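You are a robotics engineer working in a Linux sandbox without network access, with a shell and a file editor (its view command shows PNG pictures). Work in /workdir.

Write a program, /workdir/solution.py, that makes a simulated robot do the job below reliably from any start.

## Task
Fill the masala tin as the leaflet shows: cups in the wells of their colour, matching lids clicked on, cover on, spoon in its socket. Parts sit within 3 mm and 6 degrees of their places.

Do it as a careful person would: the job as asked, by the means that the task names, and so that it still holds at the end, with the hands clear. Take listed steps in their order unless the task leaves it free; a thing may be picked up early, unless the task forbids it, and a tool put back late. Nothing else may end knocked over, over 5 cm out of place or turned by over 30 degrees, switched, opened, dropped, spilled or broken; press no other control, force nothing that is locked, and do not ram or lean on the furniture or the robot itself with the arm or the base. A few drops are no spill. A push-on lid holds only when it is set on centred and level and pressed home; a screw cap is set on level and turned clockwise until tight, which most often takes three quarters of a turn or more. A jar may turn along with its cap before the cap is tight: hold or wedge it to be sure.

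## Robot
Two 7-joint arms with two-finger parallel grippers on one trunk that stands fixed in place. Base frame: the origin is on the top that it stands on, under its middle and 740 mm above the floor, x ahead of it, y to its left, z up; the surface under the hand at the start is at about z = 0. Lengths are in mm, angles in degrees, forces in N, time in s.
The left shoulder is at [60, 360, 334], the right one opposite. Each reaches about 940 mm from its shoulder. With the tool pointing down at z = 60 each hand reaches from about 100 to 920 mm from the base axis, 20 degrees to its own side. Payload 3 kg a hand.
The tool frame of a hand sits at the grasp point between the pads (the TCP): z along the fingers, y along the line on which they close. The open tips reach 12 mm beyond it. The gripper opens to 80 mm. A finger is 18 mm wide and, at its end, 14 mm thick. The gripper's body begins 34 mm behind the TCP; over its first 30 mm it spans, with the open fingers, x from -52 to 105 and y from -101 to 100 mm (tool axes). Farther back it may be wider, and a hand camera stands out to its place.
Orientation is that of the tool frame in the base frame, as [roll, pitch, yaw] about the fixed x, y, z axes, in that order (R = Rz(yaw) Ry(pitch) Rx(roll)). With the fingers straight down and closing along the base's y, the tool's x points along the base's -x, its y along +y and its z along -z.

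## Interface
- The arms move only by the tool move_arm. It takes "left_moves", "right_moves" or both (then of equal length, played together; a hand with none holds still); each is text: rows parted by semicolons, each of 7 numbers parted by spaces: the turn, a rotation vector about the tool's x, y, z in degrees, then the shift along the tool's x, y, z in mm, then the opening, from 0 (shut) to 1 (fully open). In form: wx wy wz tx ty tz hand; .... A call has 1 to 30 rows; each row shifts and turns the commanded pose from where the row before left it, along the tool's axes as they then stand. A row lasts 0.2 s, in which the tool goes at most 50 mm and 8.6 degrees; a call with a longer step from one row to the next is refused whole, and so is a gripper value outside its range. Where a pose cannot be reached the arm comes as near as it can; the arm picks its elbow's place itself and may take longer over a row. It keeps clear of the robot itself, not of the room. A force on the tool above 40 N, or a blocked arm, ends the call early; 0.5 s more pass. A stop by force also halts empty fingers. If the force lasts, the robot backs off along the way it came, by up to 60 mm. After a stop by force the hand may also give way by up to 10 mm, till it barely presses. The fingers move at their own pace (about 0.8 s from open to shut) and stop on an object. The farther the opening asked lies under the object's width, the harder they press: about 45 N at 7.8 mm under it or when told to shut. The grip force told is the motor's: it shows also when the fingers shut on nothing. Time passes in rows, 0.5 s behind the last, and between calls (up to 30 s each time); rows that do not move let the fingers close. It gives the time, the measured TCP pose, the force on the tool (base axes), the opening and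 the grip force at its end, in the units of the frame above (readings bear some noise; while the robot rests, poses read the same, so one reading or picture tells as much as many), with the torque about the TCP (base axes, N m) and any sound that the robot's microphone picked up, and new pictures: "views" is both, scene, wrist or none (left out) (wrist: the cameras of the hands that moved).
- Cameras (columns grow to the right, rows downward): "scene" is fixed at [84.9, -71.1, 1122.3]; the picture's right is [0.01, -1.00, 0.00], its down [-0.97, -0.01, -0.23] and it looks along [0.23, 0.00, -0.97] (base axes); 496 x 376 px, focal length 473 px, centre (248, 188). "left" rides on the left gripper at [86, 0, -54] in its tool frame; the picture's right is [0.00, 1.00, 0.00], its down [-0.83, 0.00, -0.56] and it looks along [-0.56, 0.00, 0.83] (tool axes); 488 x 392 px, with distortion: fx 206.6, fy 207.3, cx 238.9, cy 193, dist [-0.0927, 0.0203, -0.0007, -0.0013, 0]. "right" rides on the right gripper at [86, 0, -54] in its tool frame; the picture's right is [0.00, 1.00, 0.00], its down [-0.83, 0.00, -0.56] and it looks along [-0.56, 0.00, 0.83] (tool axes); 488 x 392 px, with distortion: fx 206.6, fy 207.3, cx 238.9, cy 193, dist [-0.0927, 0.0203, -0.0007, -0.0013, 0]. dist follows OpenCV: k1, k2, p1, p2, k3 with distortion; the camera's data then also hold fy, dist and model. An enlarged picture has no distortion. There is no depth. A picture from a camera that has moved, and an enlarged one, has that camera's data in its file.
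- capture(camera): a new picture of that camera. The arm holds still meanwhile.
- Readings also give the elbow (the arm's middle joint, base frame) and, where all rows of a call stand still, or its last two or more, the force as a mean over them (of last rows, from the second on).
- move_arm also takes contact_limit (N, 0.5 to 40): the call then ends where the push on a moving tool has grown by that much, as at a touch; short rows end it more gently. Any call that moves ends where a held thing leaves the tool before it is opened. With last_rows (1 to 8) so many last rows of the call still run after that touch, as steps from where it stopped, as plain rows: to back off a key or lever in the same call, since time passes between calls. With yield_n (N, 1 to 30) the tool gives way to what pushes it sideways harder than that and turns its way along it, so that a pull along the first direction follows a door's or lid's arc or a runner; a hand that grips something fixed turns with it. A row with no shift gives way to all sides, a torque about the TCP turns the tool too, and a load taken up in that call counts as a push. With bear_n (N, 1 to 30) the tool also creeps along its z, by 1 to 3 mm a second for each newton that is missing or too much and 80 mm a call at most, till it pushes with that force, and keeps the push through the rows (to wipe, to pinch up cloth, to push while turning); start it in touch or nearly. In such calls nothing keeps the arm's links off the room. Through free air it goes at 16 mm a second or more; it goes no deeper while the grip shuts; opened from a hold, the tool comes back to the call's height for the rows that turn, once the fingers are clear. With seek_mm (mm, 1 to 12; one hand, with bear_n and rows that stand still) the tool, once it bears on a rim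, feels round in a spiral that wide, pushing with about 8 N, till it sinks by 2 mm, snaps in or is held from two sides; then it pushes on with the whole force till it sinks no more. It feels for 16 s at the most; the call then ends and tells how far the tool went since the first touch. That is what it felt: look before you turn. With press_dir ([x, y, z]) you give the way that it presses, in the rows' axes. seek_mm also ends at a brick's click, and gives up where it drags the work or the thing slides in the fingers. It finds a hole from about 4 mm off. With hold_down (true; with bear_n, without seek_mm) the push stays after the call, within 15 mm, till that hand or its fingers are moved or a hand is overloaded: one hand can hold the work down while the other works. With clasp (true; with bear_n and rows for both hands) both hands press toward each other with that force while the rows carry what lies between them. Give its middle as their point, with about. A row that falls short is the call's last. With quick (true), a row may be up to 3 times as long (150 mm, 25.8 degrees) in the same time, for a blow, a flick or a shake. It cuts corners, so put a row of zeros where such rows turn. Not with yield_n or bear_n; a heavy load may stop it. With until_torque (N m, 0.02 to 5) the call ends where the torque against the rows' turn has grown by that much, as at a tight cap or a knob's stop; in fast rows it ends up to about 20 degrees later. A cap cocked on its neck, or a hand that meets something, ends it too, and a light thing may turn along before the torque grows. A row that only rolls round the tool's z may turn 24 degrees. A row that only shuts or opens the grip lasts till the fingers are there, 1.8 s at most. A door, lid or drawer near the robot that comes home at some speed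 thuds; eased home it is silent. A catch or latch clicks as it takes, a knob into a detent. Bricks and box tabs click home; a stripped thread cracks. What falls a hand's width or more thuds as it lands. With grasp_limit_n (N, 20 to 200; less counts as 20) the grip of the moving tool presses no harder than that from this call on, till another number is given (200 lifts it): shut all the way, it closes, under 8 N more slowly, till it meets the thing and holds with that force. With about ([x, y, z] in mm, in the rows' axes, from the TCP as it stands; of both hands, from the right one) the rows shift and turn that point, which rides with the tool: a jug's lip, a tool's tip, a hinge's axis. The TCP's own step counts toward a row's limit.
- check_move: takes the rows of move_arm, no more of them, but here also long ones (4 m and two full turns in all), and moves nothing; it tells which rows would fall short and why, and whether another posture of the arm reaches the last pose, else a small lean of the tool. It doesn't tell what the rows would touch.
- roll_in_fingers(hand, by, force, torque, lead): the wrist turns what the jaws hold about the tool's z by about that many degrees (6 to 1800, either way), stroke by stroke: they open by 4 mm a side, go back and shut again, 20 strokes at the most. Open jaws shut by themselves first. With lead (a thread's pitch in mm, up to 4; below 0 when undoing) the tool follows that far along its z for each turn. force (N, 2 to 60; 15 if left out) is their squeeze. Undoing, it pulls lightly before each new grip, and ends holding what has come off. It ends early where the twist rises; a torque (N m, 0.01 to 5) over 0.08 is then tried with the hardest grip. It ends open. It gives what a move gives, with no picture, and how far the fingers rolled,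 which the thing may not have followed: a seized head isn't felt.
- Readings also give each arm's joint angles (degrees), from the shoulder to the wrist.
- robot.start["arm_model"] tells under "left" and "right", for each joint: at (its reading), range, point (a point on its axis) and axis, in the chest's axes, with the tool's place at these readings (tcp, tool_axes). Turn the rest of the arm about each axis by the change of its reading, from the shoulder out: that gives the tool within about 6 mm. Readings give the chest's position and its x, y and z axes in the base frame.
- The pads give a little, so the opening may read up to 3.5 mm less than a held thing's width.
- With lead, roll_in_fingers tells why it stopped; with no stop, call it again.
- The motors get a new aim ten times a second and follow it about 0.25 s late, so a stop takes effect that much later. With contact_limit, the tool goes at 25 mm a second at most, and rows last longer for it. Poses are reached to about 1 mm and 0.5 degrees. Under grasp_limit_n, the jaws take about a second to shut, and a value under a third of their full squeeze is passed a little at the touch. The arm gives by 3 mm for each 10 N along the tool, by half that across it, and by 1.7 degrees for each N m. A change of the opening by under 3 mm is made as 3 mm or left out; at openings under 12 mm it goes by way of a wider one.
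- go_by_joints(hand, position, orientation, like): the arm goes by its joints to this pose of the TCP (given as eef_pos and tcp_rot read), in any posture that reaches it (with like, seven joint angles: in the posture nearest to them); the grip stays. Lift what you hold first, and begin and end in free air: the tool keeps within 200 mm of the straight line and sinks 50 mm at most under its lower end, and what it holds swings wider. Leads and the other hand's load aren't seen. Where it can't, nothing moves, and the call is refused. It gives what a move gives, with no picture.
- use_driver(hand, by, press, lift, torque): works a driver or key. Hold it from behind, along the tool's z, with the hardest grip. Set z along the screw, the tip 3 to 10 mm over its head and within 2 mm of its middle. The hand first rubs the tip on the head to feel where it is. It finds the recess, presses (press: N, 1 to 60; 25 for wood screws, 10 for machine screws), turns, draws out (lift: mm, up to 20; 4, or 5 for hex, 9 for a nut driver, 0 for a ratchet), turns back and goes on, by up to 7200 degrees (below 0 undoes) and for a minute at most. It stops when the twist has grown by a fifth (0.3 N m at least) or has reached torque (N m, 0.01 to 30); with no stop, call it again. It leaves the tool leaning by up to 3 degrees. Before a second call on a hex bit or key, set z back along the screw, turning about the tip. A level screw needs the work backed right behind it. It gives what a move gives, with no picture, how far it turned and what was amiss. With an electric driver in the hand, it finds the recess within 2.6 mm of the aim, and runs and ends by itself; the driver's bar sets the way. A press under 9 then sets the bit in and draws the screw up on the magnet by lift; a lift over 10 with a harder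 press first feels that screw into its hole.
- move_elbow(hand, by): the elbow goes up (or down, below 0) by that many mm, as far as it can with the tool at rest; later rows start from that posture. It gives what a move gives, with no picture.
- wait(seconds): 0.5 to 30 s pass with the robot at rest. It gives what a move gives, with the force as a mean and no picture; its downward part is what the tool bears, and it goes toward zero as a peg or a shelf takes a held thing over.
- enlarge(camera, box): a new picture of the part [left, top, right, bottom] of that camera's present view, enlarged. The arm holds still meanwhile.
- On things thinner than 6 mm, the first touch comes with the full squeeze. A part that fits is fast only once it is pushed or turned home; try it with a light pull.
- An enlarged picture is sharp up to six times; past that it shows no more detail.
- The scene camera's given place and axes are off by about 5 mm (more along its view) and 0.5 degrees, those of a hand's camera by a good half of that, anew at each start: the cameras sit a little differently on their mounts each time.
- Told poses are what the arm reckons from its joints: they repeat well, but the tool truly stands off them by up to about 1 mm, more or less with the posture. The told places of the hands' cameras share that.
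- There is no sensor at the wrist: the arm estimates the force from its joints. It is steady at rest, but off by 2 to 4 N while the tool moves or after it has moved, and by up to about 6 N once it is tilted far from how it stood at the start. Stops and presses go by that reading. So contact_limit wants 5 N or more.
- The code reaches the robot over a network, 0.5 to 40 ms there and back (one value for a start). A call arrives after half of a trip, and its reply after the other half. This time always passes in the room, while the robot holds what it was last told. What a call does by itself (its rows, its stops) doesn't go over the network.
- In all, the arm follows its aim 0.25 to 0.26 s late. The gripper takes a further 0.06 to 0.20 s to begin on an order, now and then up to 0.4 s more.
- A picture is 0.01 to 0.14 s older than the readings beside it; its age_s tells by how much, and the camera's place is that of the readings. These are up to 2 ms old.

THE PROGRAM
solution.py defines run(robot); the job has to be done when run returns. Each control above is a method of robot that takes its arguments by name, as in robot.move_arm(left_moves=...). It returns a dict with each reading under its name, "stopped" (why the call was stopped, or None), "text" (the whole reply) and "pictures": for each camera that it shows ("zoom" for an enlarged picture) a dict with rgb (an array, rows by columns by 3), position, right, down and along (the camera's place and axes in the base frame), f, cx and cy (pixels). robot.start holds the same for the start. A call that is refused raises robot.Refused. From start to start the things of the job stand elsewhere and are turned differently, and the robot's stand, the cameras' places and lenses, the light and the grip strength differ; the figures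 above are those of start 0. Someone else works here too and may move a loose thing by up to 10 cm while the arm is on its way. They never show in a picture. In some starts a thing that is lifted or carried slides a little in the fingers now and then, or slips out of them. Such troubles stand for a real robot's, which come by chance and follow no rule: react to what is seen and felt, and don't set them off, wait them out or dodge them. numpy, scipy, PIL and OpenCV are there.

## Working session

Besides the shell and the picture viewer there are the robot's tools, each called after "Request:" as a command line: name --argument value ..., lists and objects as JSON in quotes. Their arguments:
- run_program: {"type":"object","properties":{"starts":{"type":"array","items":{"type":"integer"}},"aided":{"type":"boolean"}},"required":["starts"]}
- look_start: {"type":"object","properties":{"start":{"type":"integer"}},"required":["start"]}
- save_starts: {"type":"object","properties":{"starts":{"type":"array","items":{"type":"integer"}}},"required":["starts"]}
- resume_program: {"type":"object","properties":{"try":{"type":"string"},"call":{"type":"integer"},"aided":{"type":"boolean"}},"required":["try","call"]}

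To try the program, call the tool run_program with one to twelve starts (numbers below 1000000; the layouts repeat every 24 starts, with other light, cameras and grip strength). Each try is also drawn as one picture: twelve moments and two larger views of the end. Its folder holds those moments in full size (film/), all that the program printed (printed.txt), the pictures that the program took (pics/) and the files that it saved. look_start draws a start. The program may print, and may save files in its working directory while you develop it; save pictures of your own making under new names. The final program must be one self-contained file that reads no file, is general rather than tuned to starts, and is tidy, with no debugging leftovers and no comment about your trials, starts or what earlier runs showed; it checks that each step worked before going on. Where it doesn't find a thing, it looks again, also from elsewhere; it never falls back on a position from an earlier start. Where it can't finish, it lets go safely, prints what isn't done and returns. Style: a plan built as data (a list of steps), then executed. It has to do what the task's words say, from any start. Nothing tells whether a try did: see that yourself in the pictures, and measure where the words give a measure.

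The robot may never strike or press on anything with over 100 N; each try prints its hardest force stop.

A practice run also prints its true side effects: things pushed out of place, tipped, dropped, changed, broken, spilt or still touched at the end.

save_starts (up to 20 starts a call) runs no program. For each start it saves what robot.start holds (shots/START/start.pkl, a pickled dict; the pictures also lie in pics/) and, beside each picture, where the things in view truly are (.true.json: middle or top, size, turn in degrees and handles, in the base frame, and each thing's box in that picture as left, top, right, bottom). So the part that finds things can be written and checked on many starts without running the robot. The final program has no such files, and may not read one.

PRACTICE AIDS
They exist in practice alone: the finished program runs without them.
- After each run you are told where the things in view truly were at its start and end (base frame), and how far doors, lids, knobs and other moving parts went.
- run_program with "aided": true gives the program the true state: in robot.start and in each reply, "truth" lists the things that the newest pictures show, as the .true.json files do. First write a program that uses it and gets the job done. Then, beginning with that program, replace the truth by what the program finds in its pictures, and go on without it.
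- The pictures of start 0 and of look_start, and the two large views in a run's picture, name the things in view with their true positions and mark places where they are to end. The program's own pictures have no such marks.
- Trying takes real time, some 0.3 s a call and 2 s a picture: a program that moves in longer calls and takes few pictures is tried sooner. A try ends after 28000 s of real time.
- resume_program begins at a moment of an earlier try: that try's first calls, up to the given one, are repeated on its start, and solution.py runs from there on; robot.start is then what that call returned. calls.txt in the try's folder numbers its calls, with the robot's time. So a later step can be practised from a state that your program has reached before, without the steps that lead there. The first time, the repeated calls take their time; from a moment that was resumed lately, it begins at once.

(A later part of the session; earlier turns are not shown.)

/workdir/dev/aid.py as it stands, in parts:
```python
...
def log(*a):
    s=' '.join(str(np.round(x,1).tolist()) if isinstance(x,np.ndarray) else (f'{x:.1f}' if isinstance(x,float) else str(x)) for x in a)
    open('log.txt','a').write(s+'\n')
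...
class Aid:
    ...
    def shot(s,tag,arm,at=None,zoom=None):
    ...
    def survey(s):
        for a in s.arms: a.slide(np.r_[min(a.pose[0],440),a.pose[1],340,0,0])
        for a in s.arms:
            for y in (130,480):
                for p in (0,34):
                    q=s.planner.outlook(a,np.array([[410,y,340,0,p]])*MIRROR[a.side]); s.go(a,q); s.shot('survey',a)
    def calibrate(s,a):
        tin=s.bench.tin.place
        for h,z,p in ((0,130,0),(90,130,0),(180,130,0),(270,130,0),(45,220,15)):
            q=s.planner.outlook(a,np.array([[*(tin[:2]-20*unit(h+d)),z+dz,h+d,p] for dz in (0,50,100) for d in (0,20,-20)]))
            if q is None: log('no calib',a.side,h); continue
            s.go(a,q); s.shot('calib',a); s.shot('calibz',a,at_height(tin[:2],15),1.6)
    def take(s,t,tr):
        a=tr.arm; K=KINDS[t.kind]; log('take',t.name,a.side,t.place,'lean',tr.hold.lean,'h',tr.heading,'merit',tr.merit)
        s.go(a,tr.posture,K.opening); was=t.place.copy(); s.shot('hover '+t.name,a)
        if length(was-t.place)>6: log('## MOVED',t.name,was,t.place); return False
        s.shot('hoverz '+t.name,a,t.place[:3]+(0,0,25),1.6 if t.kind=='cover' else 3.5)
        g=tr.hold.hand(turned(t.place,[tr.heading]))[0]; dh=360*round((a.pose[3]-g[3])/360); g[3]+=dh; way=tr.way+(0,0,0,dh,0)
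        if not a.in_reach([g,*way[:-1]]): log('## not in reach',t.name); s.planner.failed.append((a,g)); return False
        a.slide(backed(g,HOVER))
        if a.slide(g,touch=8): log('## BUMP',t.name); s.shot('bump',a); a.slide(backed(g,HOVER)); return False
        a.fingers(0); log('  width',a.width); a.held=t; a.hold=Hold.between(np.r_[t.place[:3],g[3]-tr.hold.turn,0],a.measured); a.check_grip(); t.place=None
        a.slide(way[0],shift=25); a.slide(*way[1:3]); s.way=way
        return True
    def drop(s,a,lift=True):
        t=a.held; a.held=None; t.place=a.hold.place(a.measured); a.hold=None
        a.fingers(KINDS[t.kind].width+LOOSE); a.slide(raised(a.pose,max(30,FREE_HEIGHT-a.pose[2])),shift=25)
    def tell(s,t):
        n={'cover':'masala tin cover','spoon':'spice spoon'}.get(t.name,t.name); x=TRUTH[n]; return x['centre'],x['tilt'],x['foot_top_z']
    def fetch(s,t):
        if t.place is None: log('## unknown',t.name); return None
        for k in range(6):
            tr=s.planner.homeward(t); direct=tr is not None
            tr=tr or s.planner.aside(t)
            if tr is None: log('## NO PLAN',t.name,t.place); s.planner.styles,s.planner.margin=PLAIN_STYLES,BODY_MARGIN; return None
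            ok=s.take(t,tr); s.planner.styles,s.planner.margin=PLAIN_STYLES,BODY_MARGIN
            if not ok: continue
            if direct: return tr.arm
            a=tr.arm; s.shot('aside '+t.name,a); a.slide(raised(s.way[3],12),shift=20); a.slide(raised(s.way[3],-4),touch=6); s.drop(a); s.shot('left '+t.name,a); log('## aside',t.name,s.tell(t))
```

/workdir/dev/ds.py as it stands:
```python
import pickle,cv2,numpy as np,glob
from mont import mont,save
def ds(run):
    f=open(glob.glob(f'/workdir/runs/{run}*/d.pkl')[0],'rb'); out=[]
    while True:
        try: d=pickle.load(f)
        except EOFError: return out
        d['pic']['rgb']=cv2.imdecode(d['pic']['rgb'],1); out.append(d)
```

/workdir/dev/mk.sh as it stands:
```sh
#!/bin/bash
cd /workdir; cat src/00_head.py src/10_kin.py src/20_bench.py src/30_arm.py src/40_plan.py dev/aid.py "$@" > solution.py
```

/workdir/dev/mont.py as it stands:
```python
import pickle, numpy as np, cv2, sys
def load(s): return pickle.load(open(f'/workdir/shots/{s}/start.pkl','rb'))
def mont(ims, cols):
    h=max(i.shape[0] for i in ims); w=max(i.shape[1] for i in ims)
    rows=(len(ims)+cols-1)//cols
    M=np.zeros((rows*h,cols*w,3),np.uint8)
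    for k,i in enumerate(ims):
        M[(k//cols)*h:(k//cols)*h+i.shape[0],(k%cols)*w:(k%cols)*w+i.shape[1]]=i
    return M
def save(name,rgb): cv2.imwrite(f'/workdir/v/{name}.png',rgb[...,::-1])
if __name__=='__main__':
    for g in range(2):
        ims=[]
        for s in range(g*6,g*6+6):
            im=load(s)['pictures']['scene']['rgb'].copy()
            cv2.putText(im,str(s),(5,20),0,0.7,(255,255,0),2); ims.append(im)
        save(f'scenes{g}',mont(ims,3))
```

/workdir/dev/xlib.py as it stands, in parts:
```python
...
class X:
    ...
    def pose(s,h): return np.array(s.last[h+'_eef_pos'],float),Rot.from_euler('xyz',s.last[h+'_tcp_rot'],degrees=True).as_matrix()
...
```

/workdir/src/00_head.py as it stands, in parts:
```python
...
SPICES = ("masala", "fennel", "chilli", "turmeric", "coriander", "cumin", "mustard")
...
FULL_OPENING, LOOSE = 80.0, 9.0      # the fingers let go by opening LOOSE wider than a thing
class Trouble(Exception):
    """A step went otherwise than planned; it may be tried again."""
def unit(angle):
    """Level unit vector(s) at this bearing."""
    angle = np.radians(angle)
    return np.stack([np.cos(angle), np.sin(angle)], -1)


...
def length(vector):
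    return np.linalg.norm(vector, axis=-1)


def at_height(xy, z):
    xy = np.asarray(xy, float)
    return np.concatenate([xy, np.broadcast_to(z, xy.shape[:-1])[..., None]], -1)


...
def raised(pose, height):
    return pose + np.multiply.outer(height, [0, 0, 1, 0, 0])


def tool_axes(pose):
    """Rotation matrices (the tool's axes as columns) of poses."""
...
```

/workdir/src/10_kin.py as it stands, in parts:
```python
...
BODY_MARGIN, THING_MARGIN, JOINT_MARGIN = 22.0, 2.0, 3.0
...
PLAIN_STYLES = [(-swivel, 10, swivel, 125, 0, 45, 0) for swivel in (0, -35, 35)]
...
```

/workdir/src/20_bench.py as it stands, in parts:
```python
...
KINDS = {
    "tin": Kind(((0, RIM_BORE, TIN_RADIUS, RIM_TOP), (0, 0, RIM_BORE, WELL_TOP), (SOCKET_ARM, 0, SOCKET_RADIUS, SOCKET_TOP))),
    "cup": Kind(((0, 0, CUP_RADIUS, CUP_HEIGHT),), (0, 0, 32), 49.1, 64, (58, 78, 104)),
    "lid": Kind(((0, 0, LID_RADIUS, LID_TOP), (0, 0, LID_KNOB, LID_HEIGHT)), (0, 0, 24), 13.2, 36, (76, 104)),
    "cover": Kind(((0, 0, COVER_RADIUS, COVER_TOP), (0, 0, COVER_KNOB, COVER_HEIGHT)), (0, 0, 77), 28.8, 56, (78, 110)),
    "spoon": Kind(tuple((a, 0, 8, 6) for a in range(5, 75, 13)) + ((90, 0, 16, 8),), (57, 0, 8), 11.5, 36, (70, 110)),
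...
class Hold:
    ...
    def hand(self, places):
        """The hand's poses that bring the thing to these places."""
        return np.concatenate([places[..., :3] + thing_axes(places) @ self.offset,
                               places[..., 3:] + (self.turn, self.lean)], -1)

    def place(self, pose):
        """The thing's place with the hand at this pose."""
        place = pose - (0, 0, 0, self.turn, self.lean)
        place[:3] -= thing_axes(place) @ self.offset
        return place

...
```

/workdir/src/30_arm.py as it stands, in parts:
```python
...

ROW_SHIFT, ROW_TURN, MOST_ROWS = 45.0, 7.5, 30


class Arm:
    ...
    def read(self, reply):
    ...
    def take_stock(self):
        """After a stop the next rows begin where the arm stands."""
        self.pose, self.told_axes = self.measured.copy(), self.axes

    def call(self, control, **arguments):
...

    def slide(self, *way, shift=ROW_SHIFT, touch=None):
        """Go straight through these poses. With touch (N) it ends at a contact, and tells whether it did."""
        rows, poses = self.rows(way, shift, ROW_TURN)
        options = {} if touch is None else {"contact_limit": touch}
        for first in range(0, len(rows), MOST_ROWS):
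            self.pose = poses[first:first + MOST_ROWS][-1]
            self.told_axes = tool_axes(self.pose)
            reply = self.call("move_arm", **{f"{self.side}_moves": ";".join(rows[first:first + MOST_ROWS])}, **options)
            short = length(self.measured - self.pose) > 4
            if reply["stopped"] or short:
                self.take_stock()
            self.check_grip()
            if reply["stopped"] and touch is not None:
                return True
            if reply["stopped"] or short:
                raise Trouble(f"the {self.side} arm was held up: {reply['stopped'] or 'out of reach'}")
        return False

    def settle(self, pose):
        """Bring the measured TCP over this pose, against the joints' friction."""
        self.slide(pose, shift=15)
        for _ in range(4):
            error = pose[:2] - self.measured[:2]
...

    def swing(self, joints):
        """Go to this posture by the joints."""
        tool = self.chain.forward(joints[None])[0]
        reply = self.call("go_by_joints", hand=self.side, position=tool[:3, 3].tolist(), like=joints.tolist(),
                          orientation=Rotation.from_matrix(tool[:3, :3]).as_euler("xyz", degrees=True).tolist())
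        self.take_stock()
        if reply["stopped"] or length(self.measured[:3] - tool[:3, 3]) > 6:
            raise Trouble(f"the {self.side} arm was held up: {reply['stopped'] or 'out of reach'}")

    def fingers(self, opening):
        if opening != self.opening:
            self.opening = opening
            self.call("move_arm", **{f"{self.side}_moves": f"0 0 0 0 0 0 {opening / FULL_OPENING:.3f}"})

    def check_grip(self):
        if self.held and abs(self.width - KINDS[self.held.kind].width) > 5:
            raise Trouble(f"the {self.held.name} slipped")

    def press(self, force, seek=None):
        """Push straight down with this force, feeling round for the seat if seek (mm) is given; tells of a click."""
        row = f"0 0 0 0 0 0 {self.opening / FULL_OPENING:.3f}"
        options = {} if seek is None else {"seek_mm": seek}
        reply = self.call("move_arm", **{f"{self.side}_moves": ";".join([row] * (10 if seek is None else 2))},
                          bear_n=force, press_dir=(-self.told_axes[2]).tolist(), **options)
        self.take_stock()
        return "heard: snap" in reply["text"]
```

View /workdir/v/a.png

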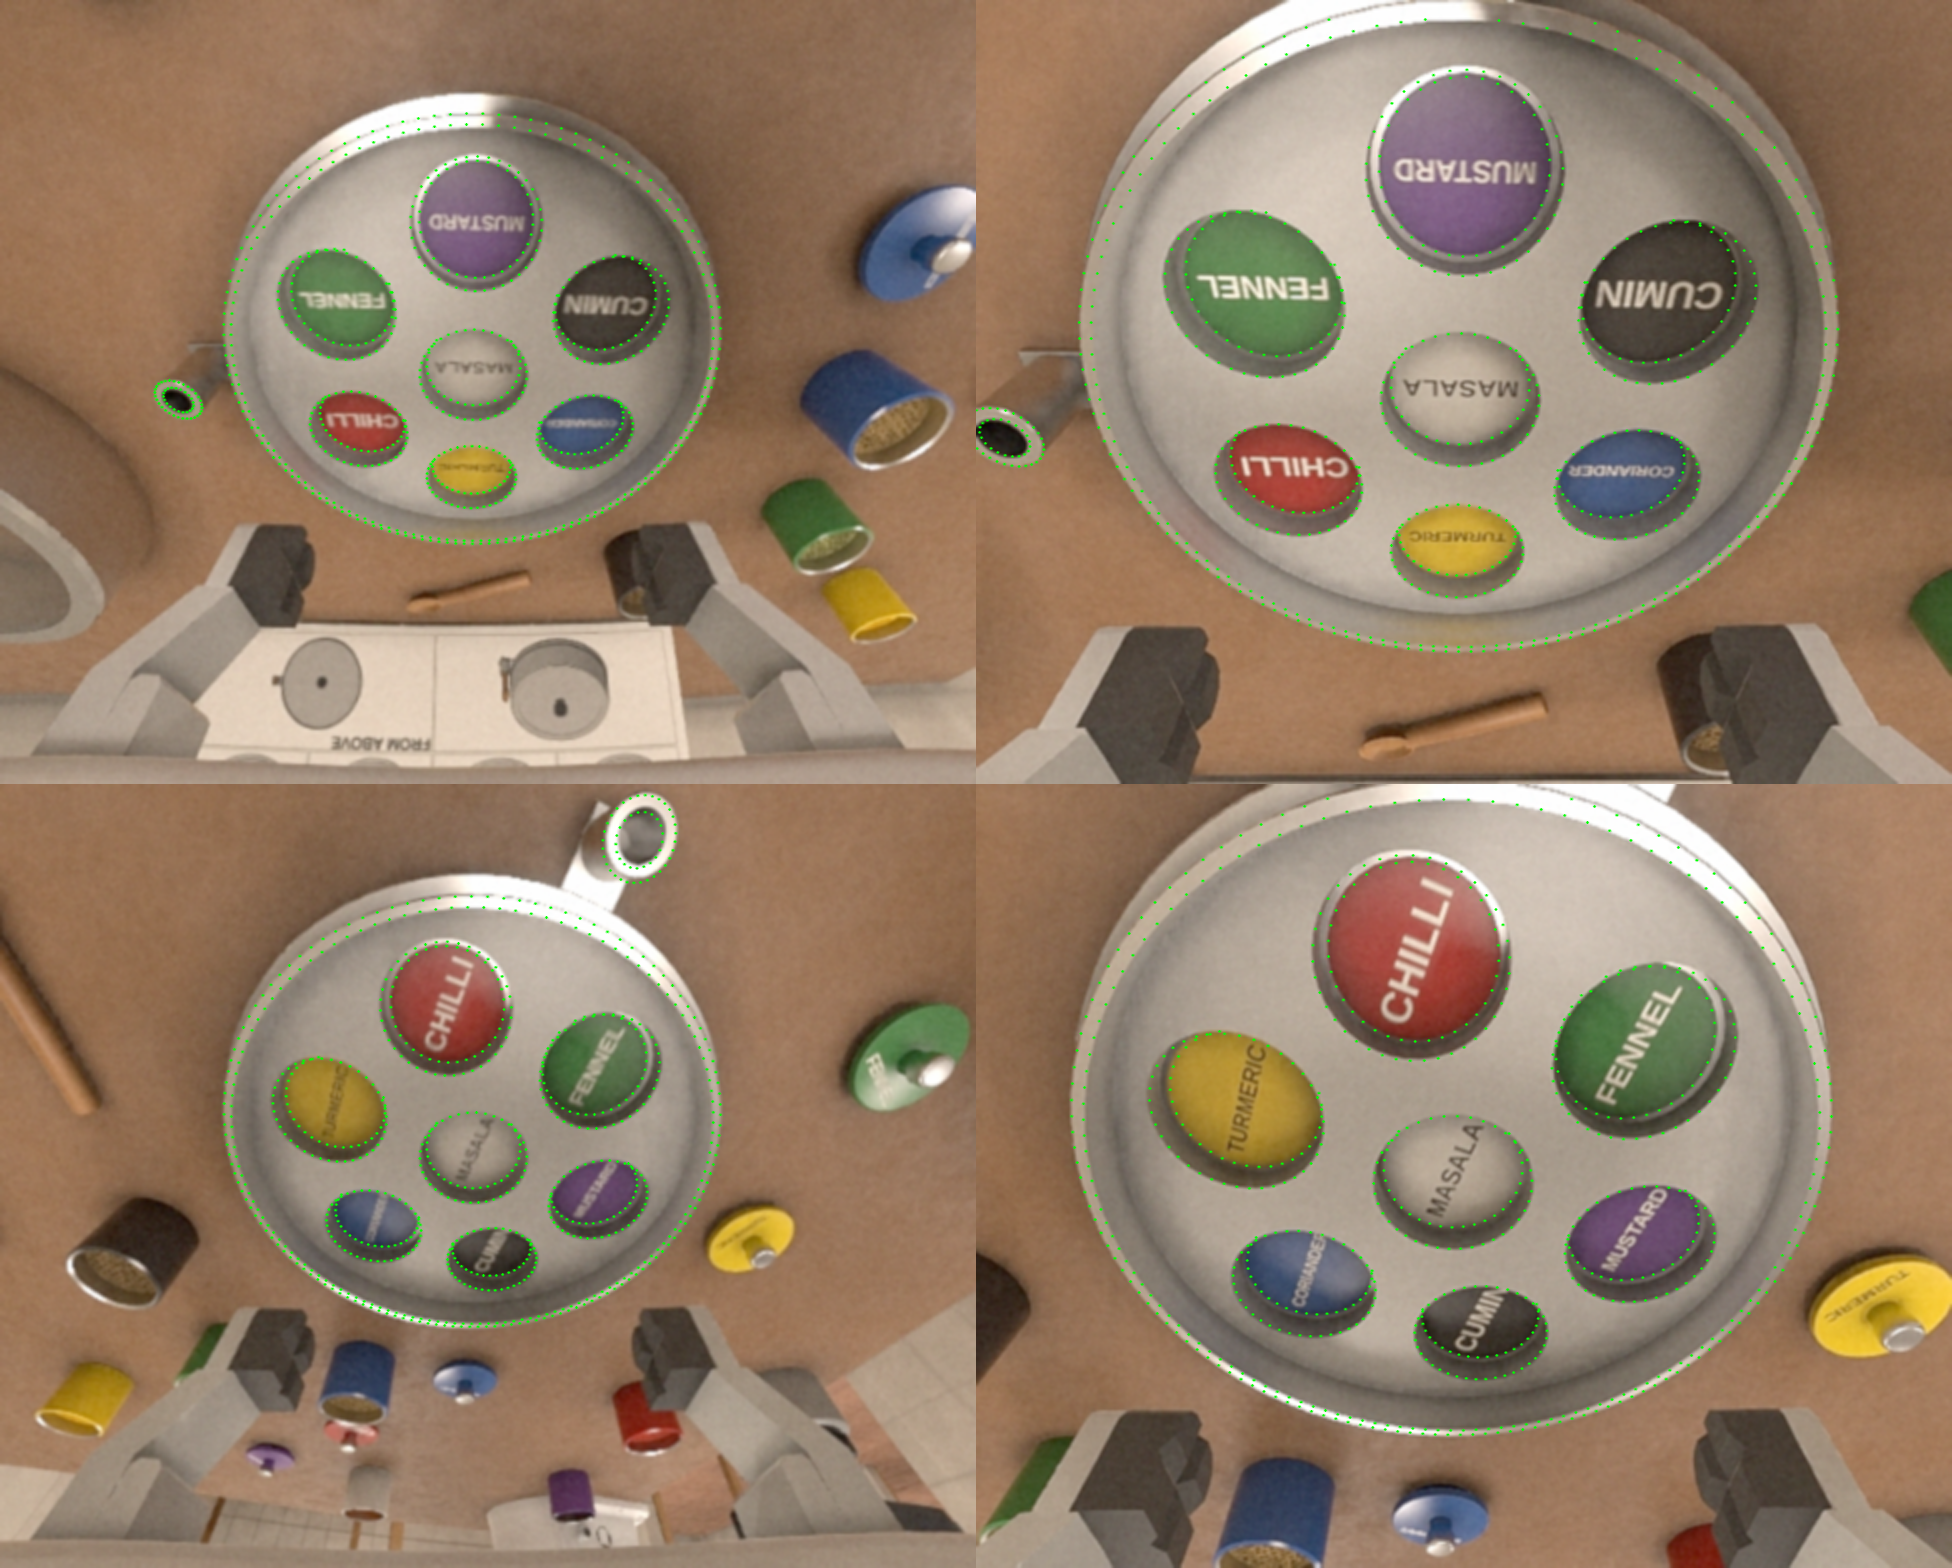

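```bash
cd /workdir; python3 - <<'E'
s=open('src/30_arm.py').read()
a=s.index('    def slide('); b=s.index('    def swing(')
s=s[:a]+'''    def slide(self, *way, shift=ROW_SHIFT, touch=None):
        """Go straight through these poses. With touch (N) it ends at a contact, and tells whether it did."""
        rows, poses = self.rows(way, shift, ROW_TURN)
        options = {} if touch is None else {"contact_limit": touch}
        for first in range(0, len(rows), MOST_ROWS):
            start, self.pose = self.pose, poses[first:first + MOST_ROWS][-1]
            self.told_axes = tool_axes(self.pose)
            reply = self.call("move_arm", **{f"{self.side}_moves": ";".join(rows[first:first + MOST_ROWS])}, **options)
            held_up = reply["stopped"] or (length(self.measured - self.pose) > 5 and "out of reach")
            if "on the row's line" in reply["text"]:
                leg = self.pose - start
                self.pose = start + leg * ((self.measured - start)[:3] @ leg[:3]) / (leg[:3] @ leg[:3])
            elif held_up:
                self.take_stock()
            self.check_grip()
            if reply["stopped"] and touch is not None:
                return True
            if held_up:
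                raise Trouble(f"the {self.side} arm was held up: {held_up}")
        return False

'''+s[b:]
a=s.index('    def press(')
s=s[:a]+'''    def press(self, force, seek=None):
        """Push straight down, feeling round for the seat if seek (mm) is given, and ease off; tells of a click."""
        moves, down = f"{self.side}_moves", -self.told_axes[2]
        rest = f"0 0 0 0 0 0 {self.opening / FULL_OPENING:.3f}"
        options = {moves: ";".join([rest] * 10)} if seek is None else {moves: f"{rest};{rest}", "seek_mm": seek}
        text = self.call("move_arm", bear_n=force, press_dir=down.tolist(), **options)["text"]
        for _ in range(4):
            if self.force[2] > 6:
                x, y, z = -down * self.force[2] * GIVE
                self.call("move_arm", **{moves: f"0 0 0 {x:.2f} {y:.2f} {z:.2f} {self.opening / FULL_OPENING:.3f}"})
        self.take_stock()
        self.check_grip()
        return "heard: snap" in text


'''
s=s.replace("ROW_SHIFT, ROW_TURN, MOST_ROWS = 45.0, 7.5, 30\n","ROW_SHIFT, ROW_TURN, MOST_ROWS = 45.0, 7.5, 30\nGIVE = 0.4                           # mm that the arm gives for each N\n")
open('src/30_arm.py','w').write(s)
s=open('dev/aid.py').read()
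s=s.replace("a.slide(raised(s.way[3],-4),touch=6)","a.slide(raised(s.way[3],-3),shift=3,touch=6)")
s=s.replace("a.fingers(0); log('  width',a.width);","a.fingers(0); log('  width',a.width); s.t0=time.time();")
s=s.replace("            for y in (130,480):\n                for p in (0,34):","            for y in (130,480):\n                for p in ((0,34) if y<200 else (34,)):")
s=s.replace("((0,130,0),(90,130,0),(180,130,0),(270,130,0),(45,220,15))","((0,130,0),(90,130,0),(180,130,0),(270,130,0))").replace("; s.shot('calibz',a,at_height(tin[:2],15),1.6)","")
open('dev/aid.py','w').write(s)
E
cat > dev/e7.py <<'E'
def one(s,t,off):
        n=t.name; a=s.fetch(t)
        if a is None: return
        home=s.bench.home(t); home[3]=s.way[3][3]
        a.slide(raised(s.way[3],KINDS[t.kind].heights[0]-home[2]))
        s.shot('over '+n,a); s.shot('overz '+n,a,home[:3]+(0,0,40),1.5 if t.kind=='cover' else 2.2)
        c,tilt,ft=s.tell(t); m=a.hold.place(a.measured); d=np.r_[c[:2],ft[0]]-m[:3]
        if length(d)>2 or tilt>1: log('## SLID',n,d,tilt,'h',a.pose[3]%360); home[:3]-=d
        home[:2]+=off
        goal=a.hold.hand(home); entry={'cup':10,'lid':7,'cover':15}[t.kind]
        a.slide(raised(goal,entry+12),shift=20); a.slide(raised(goal,entry+4),shift=10); m0=a.measured.copy()
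        hit=a.slide(raised(a.pose,-entry-6),shift=2.5,touch=8)
        msg=[n,a.side[0],'off',length(off+(m0-goal)[:2]),'dz',(a.measured-goal)[2]]
        if a.measured[2]-goal[2]>(2.5 if t.kind!='lid' else 3):
            sn=a.press(12 if t.kind!='lid' else 28,5); msg+=['seek',sn,(a.measured-goal)[2]]
            if t.kind=='lid' and not sn: sn=a.press(28); msg+=['press',sn,(a.measured-goal)[2]]
        elif t.kind=='lid':
            sn=a.press(28); msg+=['press',sn,(a.measured-goal)[2]]
        s.drop(a); t.home=True; s.shot('after '+n,a); c,tilt,ft=s.tell(t); log('##',*msg,'->',length(c[:2]-s.bench.home(t)[:2]),tilt,ft)
def run(robot):
    s=Aid(robot); s.survey(); rng=np.random.default_rng(int(abs(robot.start['left_eef_pos'][0])))
    for a in s.arms: s.calibrate(a)
    offs=dict(zip(SPICES,(0,1.5,2,2.5,3,4,5)))
    for n in [x+' cup' for x in SPICES]+[x+' lid' for x in SPICES]+['cover']:
        t=s.bench.things[n]
        if t.kind=='lid' and not s.bench.things[t.spice+' cup'].home: continue
        for k in range(4):
            try: one(s,t,(0 if t.kind=='cup' else offs.get(t.spice,2.5))*unit(rng.uniform(0,360))); break
            except Trouble as e:
                log('## TROUBLE',n,e); s.planner.styles,s.planner.margin=PLAIN_STYLES,BODY_MARGIN
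                for a in s.arms:
                    if a.held:
                        if a.width>KINDS[t.kind].width-3: return
                        log('##   at',a.measured); a.held=a.hold=None; a.fingers(60); a.slide(raised(a.pose,max(10,150-a.pose[2]))); s.shot('fell '+n,a); log('##   lies',s.tell(t))
                        if s.tell(t)[1]>5 or s.tell(t)[2][0]>1: return
E
dev/mk.sh dev/e7.py; python3 -c "import solution"
```

```text
(no output)
```

Request:
run_program --starts '[18,22,5,20]' --aided true

```text
start 18: the program ran to its end; ended at 530 s after 379 calls; force stops 0; side effects: none; picture: runs/014_start18/film.png
truly, at the start (base frame, mm): masala tin base middle [359.0, -141.0, 18.0], turned -90.0 degrees; masala cup middle [368.0, 160.0, 21.0], turned 103.0 degrees; turmeric cup middle [511.0, 97.0, 21.0], turned 42.0 degrees; chilli cup middle [276.0, 255.0, 21.0], turned -108.0 degrees; fennel cup middle [298.0, 73.0, 21.0], turned 72.0 degrees; mustard cup middle [173.0, 206.0, 21.0], turned -60.0 degrees; cumin cup middle [365.0, 351.0, 21.0], turned -75.0 degrees; coriander cup middle [603.0, 220.0, 21.0], turned -136.0 degrees; masala tin cover middle [493.0, -439.0, 43.0], turned -89.0 degrees; spice spoon middle [533.0, -102.0, 6.0], turned 167.0 degrees; masala lid middle [247.0, -471.0, 12.0], turned 102.0 degrees; turmeric lid middle [286.0, 177.0, 12.0], turned -169.0 degrees; chilli lid middle [195.0, 111.0, 12.0], turned -35.0 degrees; fennel lid middle [80.0, -109.0, 12.0], turned 28.0 degrees; mustard lid middle [472.0, 238.0, 12.0], turned -85.0 degrees; cumin lid middle [179.0, -251.0, 12.0], turned 1.0 degrees
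truly, at the end (base frame, mm): masala tin base middle [350.0, -135.0, 18.0], turned -91.0 degrees; masala cup middle [351.0, -121.0, 25.0], turned 86.0 degrees; turmeric cup middle [420.0, -122.0, 25.0], turned 132.0 degrees; chilli cup middle [384.0, -181.0, 25.0], turned -106.0 degrees; fennel cup middle [315.0, -179.0, 25.0], turned 57.0 degrees; mustard cup middle [282.0, -119.0, 25.0], turned 28.0 degrees; cumin cup middle [318.0, -59.0, 25.0], turned -46.0 degrees; coriander cup middle [386.0, -62.0, 25.0], turned -179.0 degrees; masala tin cover middle [349.0, -122.0, 59.0], turned -90.0 degrees; spice spoon middle [533.0, -102.0, 6.0], turned 167.0 degrees; masala lid middle [351.0, -121.0, 52.0], turned 85.0 degrees; turmeric lid middle [420.0, -122.0, 52.0], turned -172.0 degrees; chilli lid middle [384.0, -181.0, 52.0], turned -35.0 degrees; fennel lid middle [80.0, -109.0, 12.0], turned 28.0 degrees; mustard lid middle [282.0, -119.0, 52.0], turned -86.0 degrees; cumin lid middle [318.0, -59.0, 52.0], turned -45.0 degrees

start 22: the program ran to its end; ended at 77 s after 49 calls; force stops 0; side effects: none; picture: runs/014_start22/film.png
truly, at the start (base frame, mm): masala tin base middle [343.0, -175.0, 18.0], turned -91.0 degrees; masala cup middle [307.0, 288.0, 21.0], turned -64.0 degrees; turmeric cup middle [571.0, 173.0, 21.0], turned 155.0 degrees; chilli cup middle [121.0, 27.0, 21.0], turned 119.0 degrees; fennel cup middle [456.0, 64.0, 21.0], turned -30.0 degrees; mustard cup middle [88.0, 222.0, 21.0], turned 178.0 degrees; cumin cup middle [503.0, -42.0, 21.0], turned -8.0 degrees; coriander cup middle [359.0, 47.0, 21.0], turned 53.0 degrees; masala tin cover middle [428.0, -493.0, 43.0], turned -15.0 degrees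; spice spoon middle [550.0, -167.0, 6.0], turned -138.0 degrees; masala lid middle [224.0, -435.0, 12.0], turned 152.0 degrees; turmeric lid middle [169.0, -161.0, 12.0], turned 70.0 degrees; chilli lid middle [348.0, 166.0, 12.0], turned -19.0 degrees; fennel lid middle [173.0, -277.0, 12.0], turned 155.0 degrees; mustard lid middle [418.0, 268.0, 12.0], turned 130.0 degrees; coriander lid middle [279.0, 39.0, 12.0], turned 178.0 degrees
truly, at the end (base frame, mm): masala tin base middle [343.0, -175.0, 18.0], turned -91.0 degrees; masala cup middle [331.0, -150.0, 35.0], turned 91.0 degrees; turmeric cup middle [571.0, 173.0, 21.0], turned 155.0 degrees; chilli cup middle [121.0, 27.0, 21.0], turned 119.0 degrees; fennel cup middle [456.0, 64.0, 21.0], turned -30.0 degrees; mustard cup middle [88.0, 222.0, 21.0], turned 178.0 degrees; cumin cup middle [503.0, -42.0, 21.0], turned -8.0 degrees; coriander cup middle [359.0, 47.0, 21.0], turned 53.0 degrees; masala tin cover middle [428.0, -493.0, 43.0], turned -15.0 degrees; spice spoon middle [550.0, -167.0, 6.0], turned -138.0 degrees; masala lid middle [224.0, -435.0, 12.0], turned 152.0 degrees; turmeric lid middle [169.0, -161.0, 12.0], turned 70.0 degrees; chilli lid middle [348.0, 166.0, 12.0], turned -19.0 degrees; fennel lid middle [173.0, -277.0, 12.0], turned 155.0 degrees; mustard lid middle [418.0, 268.0, 12.0], turned 130.0 degrees; cumin lid middle [150.0, -642.0, 12.0], turned 123.0 degrees

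start 5: the program ran to its end; ended at 649 s after 470 calls; force stops 0; side effects: none; picture: runs/014_start5/film.png
truly, at the start (base frame, mm): masala tin base middle [344.0, 97.0, 18.0], turned -90.0 degrees; masala cup middle [554.0, 447.0, 21.0], turned -94.0 degrees; turmeric cup middle [118.0, 121.0, 21.0], turned 73.0 degrees; chilli cup middle [287.0, 281.0, 21.0], turned -175.0 degrees; fennel cup middle [458.0, 480.0, 21.0], turned 112.0 degrees; mustard cup middle [463.0, 560.0, 21.0], turned 17.0 degrees; cumin cup middle [509.0, 344.0, 21.0], turned 95.0 degrees; masala tin cover middle [429.0, -240.0, 43.0], turned -161.0 degrees; spice spoon middle [506.0, 68.0, 6.0], turned -172.0 degrees; masala lid middle [115.0, -187.0, 12.0], turned 59.0 degrees; turmeric lid middle [315.0, 434.0, 12.0], turned 158.0 degrees; fennel lid middle [195.0, -352.0, 12.0], turned -139.0 degrees; mustard lid middle [290.0, 541.0, 12.0], turned -163.0 degrees; cumin lid middle [92.0, 11.0, 12.0], turned -23.0 degrees; coriander lid middle [377.0, 303.0, 12.0], turned 146.0 degrees; leaflet middle [711.0, 129.0, 133.0], turned -89.0 degrees
truly, at the end (base frame, mm): masala tin base middle [344.0, 97.0, 18.0], turned -90.0 degrees; masala cup middle [345.0, 113.0, 25.0], turned -94.0 degrees; turmeric cup middle [414.0, 113.0, 25.0], turned 134.0 degrees; chilli cup middle [379.0, 51.0, 25.0], turned -175.0 degrees; fennel cup middle [309.0, 53.0, 25.0], turned 53.0 degrees; mustard cup middle [276.0, 111.0, 25.0], turned 31.0 degrees; cumin cup middle [310.0, 172.0, 25.0], turned 92.0 degrees; coriander cup middle [377.0, 171.0, 25.0], turned 146.0 degrees; masala tin cover middle [343.0, 111.0, 61.0], turned -161.0 degrees; spice spoon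 middle [506.0, 68.0, 6.0], turned -172.0 degrees; masala lid middle [115.0, -187.0, 12.0], turned 59.0 degrees; turmeric lid middle [414.0, 113.0, 52.0], turned 174.0 degrees; chilli lid middle [379.0, 51.0, 52.0], turned -110.0 degrees; fennel lid middle [309.0, 53.0, 52.0], turned -139.0 degrees; mustard lid middle [276.0, 111.0, 52.0], turned -163.0 degrees; cumin lid middle [310.0, 172.0, 52.0], turned -20.0 degrees

start 20: the program ran to its end; ended at 452 s after 341 calls; force stops 0; side effects: none; picture: runs/014_start20/film.png
truly, at the start (base frame, mm): masala tin base middle [370.0, -96.0, 18.0], turned -92.0 degrees; masala cup middle [535.0, 82.0, 21.0], turned -176.0 degrees; turmeric cup middle [43.0, 234.0, 21.0], turned 156.0 degrees; chilli cup middle [374.0, 338.0, 21.0], turned 109.0 degrees; fennel cup middle [201.0, 213.0, 21.0], turned -69.0 degrees; mustard cup middle [421.0, 182.0, 21.0], turned -46.0 degrees; cumin cup middle [533.0, 354.0, 21.0], turned 18.0 degrees; coriander cup middle [425.0, 92.0, 21.0], turned 116.0 degrees; masala tin cover middle [444.0, -492.0, 43.0], turned -119.0 degrees; spice spoon middle [549.0, -43.0, 6.0], turned 169.0 degrees; masala lid middle [433.0, -280.0, 12.0], turned -97.0 degrees; turmeric lid middle [292.0, 208.0, 12.0], turned -126.0 degrees; chilli lid middle [167.0, -27.0, 12.0], turned -107.0 degrees; fennel lid middle [206.0, -298.0, 12.0], turned -77.0 degrees; mustard lid middle [183.0, 114.0, 12.0], turned 113.0 degrees; cumin lid middle [135.0, -162.0, 12.0], turned 93.0 degrees
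truly, at the end (base frame, mm): masala tin base middle [370.0, -96.0, 18.0], turned -92.0 degrees; masala cup middle [371.0, -82.0, 25.0], turned -178.0 degrees; turmeric cup middle [440.0, -83.0, 25.0], turned 83.0 degrees; chilli cup middle [402.0, -142.0, 25.0], turned 137.0 degrees; fennel cup middle [334.0, -141.0, 25.0], turned -116.0 degrees; mustard cup middle [302.0, -80.0, 25.0], turned 24.0 degrees; cumin cup middle [338.0, -20.0, 25.0], turned 15.0 degrees; coriander cup middle [408.0, -23.0, 25.0], turned 84.0 degrees; masala tin cover middle [370.0, -79.0, 59.0], turned -121.0 degrees; spice spoon middle [549.0, -43.0, 6.0], turned 169.0 degrees; masala lid middle [371.0, -82.0, 52.0], turned -99.0 degrees; turmeric lid middle [440.0, -83.0, 52.0], turned -128.0 degrees; chilli lid middle [402.0, -142.0, 52.0], turned -109.0 degrees; fennel lid middle [206.0, -298.0, 12.0], turned -77.0 degrees; mustard lid middle [302.0, -80.0, 52.0], turned 109.0 degrees; cumin lid middle [338.0, -20.0, 52.0], turned 91.0 degrees
```

```bash
cd /workdir; for r in runs/014_*; do echo $r; grep '^##' $r/log.txt | grep -v 'cup . off.*dz -\?[01]\.. -> [01]' | cut -c1-150; done
```

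```text
runs/014_start18
## TROUBLE masala cup the masala cup slipped
##   at [364.7, 38.0, 90.7, 285.0, 0.1]
##   lies ([372.0, 102.0, 21.0], 0, [0.0, 42.0])
## fennel cup l off 0.6 dz 7.6 seek False 0.1 -> 1.4 0 [4.0, 46.0]
## coriander cup l off 1.2 dz 9.7 seek False 0.1 -> 1.0 0 [4.0, 46.0]
## cumin cup r off 2.6 dz 9.2 seek False 0.1 -> 0.3 0 [4.0, 46.0]
## aside mustard cup ([381.0, 91.0, 21.0], 0, [0.0, 42.0])
## aside masala lid ([443.0, 59.0, 12.0], 0, [0.0, 24.0])
## masala lid l off 0.7 dz 1.4 press True 0.5 -> 0.9 0 [40.0, 64.0]
## TROUBLE fennel lid the left arm refused: it found no way there; nothing moved
## TROUBLE fennel lid the left arm refused: it found no way there; nothing moved
## TROUBLE fennel lid the left arm refused: it found no way there; nothing moved
## TROUBLE fennel lid the left arm refused: it found no way there; nothing moved
## chilli lid r off 2.9 dz 5.7 seek True -1.3 -> 0.3 0 [40.0, 64.0]
## turmeric lid r off 3.3 dz 5.8 seek True -1.6 -> 0.8 0 [40.0, 64.0]
## unknown coriander lid
## aside cumin lid ([349.0, 90.0, 12.0], 0, [0.0, 24.0])
## cumin lid l off 4.2 dz 5.0 seek True 0.1 -> 1.7 0 [40.0, 64.0]
## mustard lid l off 4.7 dz 5.7 seek True -1.4 -> 0.8 0 [40.0, 64.0]
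## cover r off 2.5 dz 0.1 -> 2.0 0 [16.0, 102.0]
runs/014_start20
## BUMP turmeric cup
## aside turmeric cup ([295.0, 84.0, 26.0], 16, [-3.0, 56.0])
## SLID turmeric cup [-0.5, -0.6, -0.4] 13 h 193.0
## turmeric cup l off 1.1 dz -0.7 -> 2.5 12 [2.0, 57.0]
## cumin cup l off 2.2 dz 9.8 seek False -0.3 -> 0.6 0 [4.0, 46.0]
## masala lid r off 0.4 dz 1.3 press True -1.2 -> 0.7 0 [40.0, 64.0]
## TROUBLE fennel lid the left arm refused: it found no way there; nothing moved
## TROUBLE fennel lid the left arm refused: it found no way there; nothing moved
## TROUBLE fennel lid the left arm refused: it found no way there; nothing moved
## TROUBLE fennel lid the left arm refused: it found no way there; nothing moved
## chilli lid r off 1.1 dz 1.0 press True 0.6 -> 1.0 0 [40.0, 64.0]
## turmeric lid r off 4.2 dz 5.6 seek True -0.7 -> 1.1 0 [40.0, 64.0]
## unknown coriander lid
## cumin lid l off 4.3 dz 4.7 seek True -1.5 -> 0.6 0 [40.0, 64.0]
## mustard lid r off 5.4 dz 5.9 seek True -1.0 -> 1.0 0 [40.0, 64.0]
## cover r off 3.9 dz 1.0 -> 2.6 0 [16.0, 102.0]
runs/014_start22
## TROUBLE masala cup the masala cup slipped
##   at [342.8, -160.5, 90.3, 614.0, 0.1]
##   lies ([331.0, -150.0, 35.0], 0, [14.0, 56.0])
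runs/014_start5
## turmeric cup r off 1.4 dz 9.4 seek False -0.1 -> 0.5 0 [4.0, 46.0]
## aside coriander cup ([380.0, 511.0, 21.0], 0, [0.0, 42.0])
## aside cumin cup ([470.0, -59.0, 21.0], 0, [0.0, 42.0])
## SLID cumin cup [1.0, -1.7, 0.2] 0 h 135.0
## aside mustard cup ([471.0, 450.0, 21.0], 0, [0.0, 42.0])
## TROUBLE masala lid the left arm refused: it found no way there; nothing moved
## TROUBLE masala lid the left arm refused: it found no way there; nothing moved
## TROUBLE masala lid the left arm refused: it found no way there; nothing moved
## TROUBLE masala lid the left arm refused: it found no way there; nothing moved
## aside fennel lid ([262.0, -90.0, 12.0], 0, [0.0, 24.0])
## fennel lid l off 0.9 dz 1.5 press True 0.7 -> 1.4 0 [40.0, 64.0]
## aside chilli lid ([200.0, -29.0, 12.0], 0, [0.0, 24.0])
## chilli lid r off 1.6 dz 1.6 press True -1.4 -> 0.9 0 [40.0, 64.0]
## aside turmeric lid ([379.0, 451.0, 12.0], 0, [0.0, 24.0])
## turmeric lid l off 2.5 dz 1.3 press True -0.1 -> 1.8 0 [40.0, 64.0]
## SLID coriander lid [-2.1, 131.7, -75.8] 0 h 105.0
## coriander lid r off 3.8 dz -3.4 press False -53.0 -> 131.8 0 [0.0, 24.0]
## aside cumin lid ([439.0, -61.0, 12.0], 0, [0.0, 24.0])
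## cumin lid r off 3.5 dz 5.6 seek True -1.8 -> 0.9 0 [40.0, 64.0]
## aside mustard lid ([409.0, 420.0, 12.0], 0, [0.0, 24.0])
## mustard lid l off 4.8 dz 5.9 seek True -2.3 -> 1.1 0 [40.0, 64.0]
## cover r off 2.6 dz 15.2 seek False 1.9 -> 1.1 1 [16.0, 107.0]
```

```bash
cd /workdir/dev; python3 - <<'E'
from ds import *
D=ds('014_start18'); last=None
for d in D:
    c=d['truth']['masala tin base']['centre']
    if c!=last: print(d['tag'],c[:2],end='; '); last=c
print()
D=ds('014_start20'); L=[d for d in D if 'turmeric cup' in d['tag'] or d['tag']=='bump']
print([(d['tag'],d['truth']['turmeric cup']['tilt'],'turmeric cup' in d['seen']) for d in L])
save('a',mont([d['pic']['rgb'][::-1,::-1] for d in L][:12],4))
E
cd ..; grep -m2 -B3 -A1 'TROUBLE fennel' runs/014_start18/log.txt | cut -c1-200; grep -m1 -B3 'TROUBLE fennel' runs/014_start20/log.txt | cut -c1-200;  grep -m1 -B3 'TROUBLE masala' runs/014_start5/log.txt | cut -c1-200; grep -B4 -A3 BUMP runs/014_start20/log.txt | cut -c1-230; grep -n 'go_by' runs/014_start18/calls.txt | grep -i -m3 'no way\|refus' | cut -c1-400
```

```text
survey [359.0, -141.0]; after fennel cup [356.0, -133.0]; after coriander cup [350.0, -135.0]; 
[('hover turmeric cup', 0, True), ('hoverz turmeric cup', 0, True), ('bump', 0, True), ('hover turmeric cup', 0, True), ('hoverz turmeric cup', 0, True), ('aside turmeric cup', 0, True), ('left turmeric cup', 16, True), ('hover turmeric cup', 16, True), ('hoverz turmeric cup', 16, True), ('over turmeric cup', 13, True), ('overz turmeric cup', 13, True), ('after turmeric cup', 12, True)]
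## masala lid l off 0.7 dz 1.4 press True 0.5 -> 0.9 0 [40.0, 64.0]
take fennel lid left [80.0, -109.0, 0.0, 0.0, 0.0] lean 0 h 255 merit 40.0
      l move 356.6 0.5s [352.5, -121.3, 103.9, 269.6, 0.0] F [0.2, 1.9, 0.4] w 35.6  
## TROUBLE fennel lid the left arm refused: it found no way there; nothing moved
take fennel lid left [80.0, -109.0, 0.0, 0.0, 0.0] lean 0 h 255 merit 40.0
## TROUBLE fennel lid the left arm refused: it found no way there; nothing moved
take fennel lid left [80.0, -109.0, 0.0, 0.0, 0.0] lean 0 h 255 merit 40.0
      r go_b 298.9 1.9s [330.0, -640.5, 319.7, -45.0, 0.0] F [2.4, 1.1, -2.7] w 22.1  
      l move 300.1 0.6s [330.2, 639.9, 319.8, 404.9, 0.0] F [-0.3, 0.3, 1.3] w 36.2  
      l go_b 302.7 1.2s [399.9, 249.8, 300.1, 300.2, 0.1] F [-0.1, 0.8, 1.9] w 36.2  
## TROUBLE fennel lid the left arm refused: it found no way there; nothing moved
## mustard cup l off 0.5 dz 0.1 -> 0.5 0 [4.0, 46.0]
take masala lid left [115.0, -187.0, 0.0, 0.0, 0.0] lean 15 h 120 merit 47.7
      l move 301.1 1.7s [276.2, 111.7, 103.7, 360.1, 0.8] F [-1.1, 0.0, 1.1] w 36.1  
## TROUBLE masala lid the left arm refused: it found no way there; nothing moved
      l go_b 142.8 1.6s [380.2, -40.4, 300.0, 300.2, -0.2] F [1.4, 0.9, 0.0] w 64.3  
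      l go_b 145.2 1.0s [60.7, 167.9, 104.1, 285.2, 55.0] F [1.8, 1.2, -0.1] w 64.3  
      l move 146.0 0.3s [60.6, 167.8, 104.1, 284.7, 55.0] F [1.3, 1.4, 0.0] w 64.3  
      l move 150.8 2.2s [46.7, 225.0, 38.7, 284.7, 54.9] F [1.0, 0.8, 2.3] w 64.3 {'contact_limit': 8} ["stopped in row 3 (left hand): the force on the tool changed by as much as was asked; the commanded pose now lies on the row's
## BUMP turmeric cup
      l move 151.9 0.5s [61.4, 168.5, 103.4, 284.7, 54.9] F [1.7, 0.3, -0.6] w 64.3  
take turmeric cup right [115.0, 196.0, 0.0, 0.0, 0.0] lean 15 h 240 merit 45.9
      l go_b 155.4 1.3s [400.9, 250.1, 299.7, 360.0, 0.0] F [-0.4, -0.6, -0.1] w 64.3  
```

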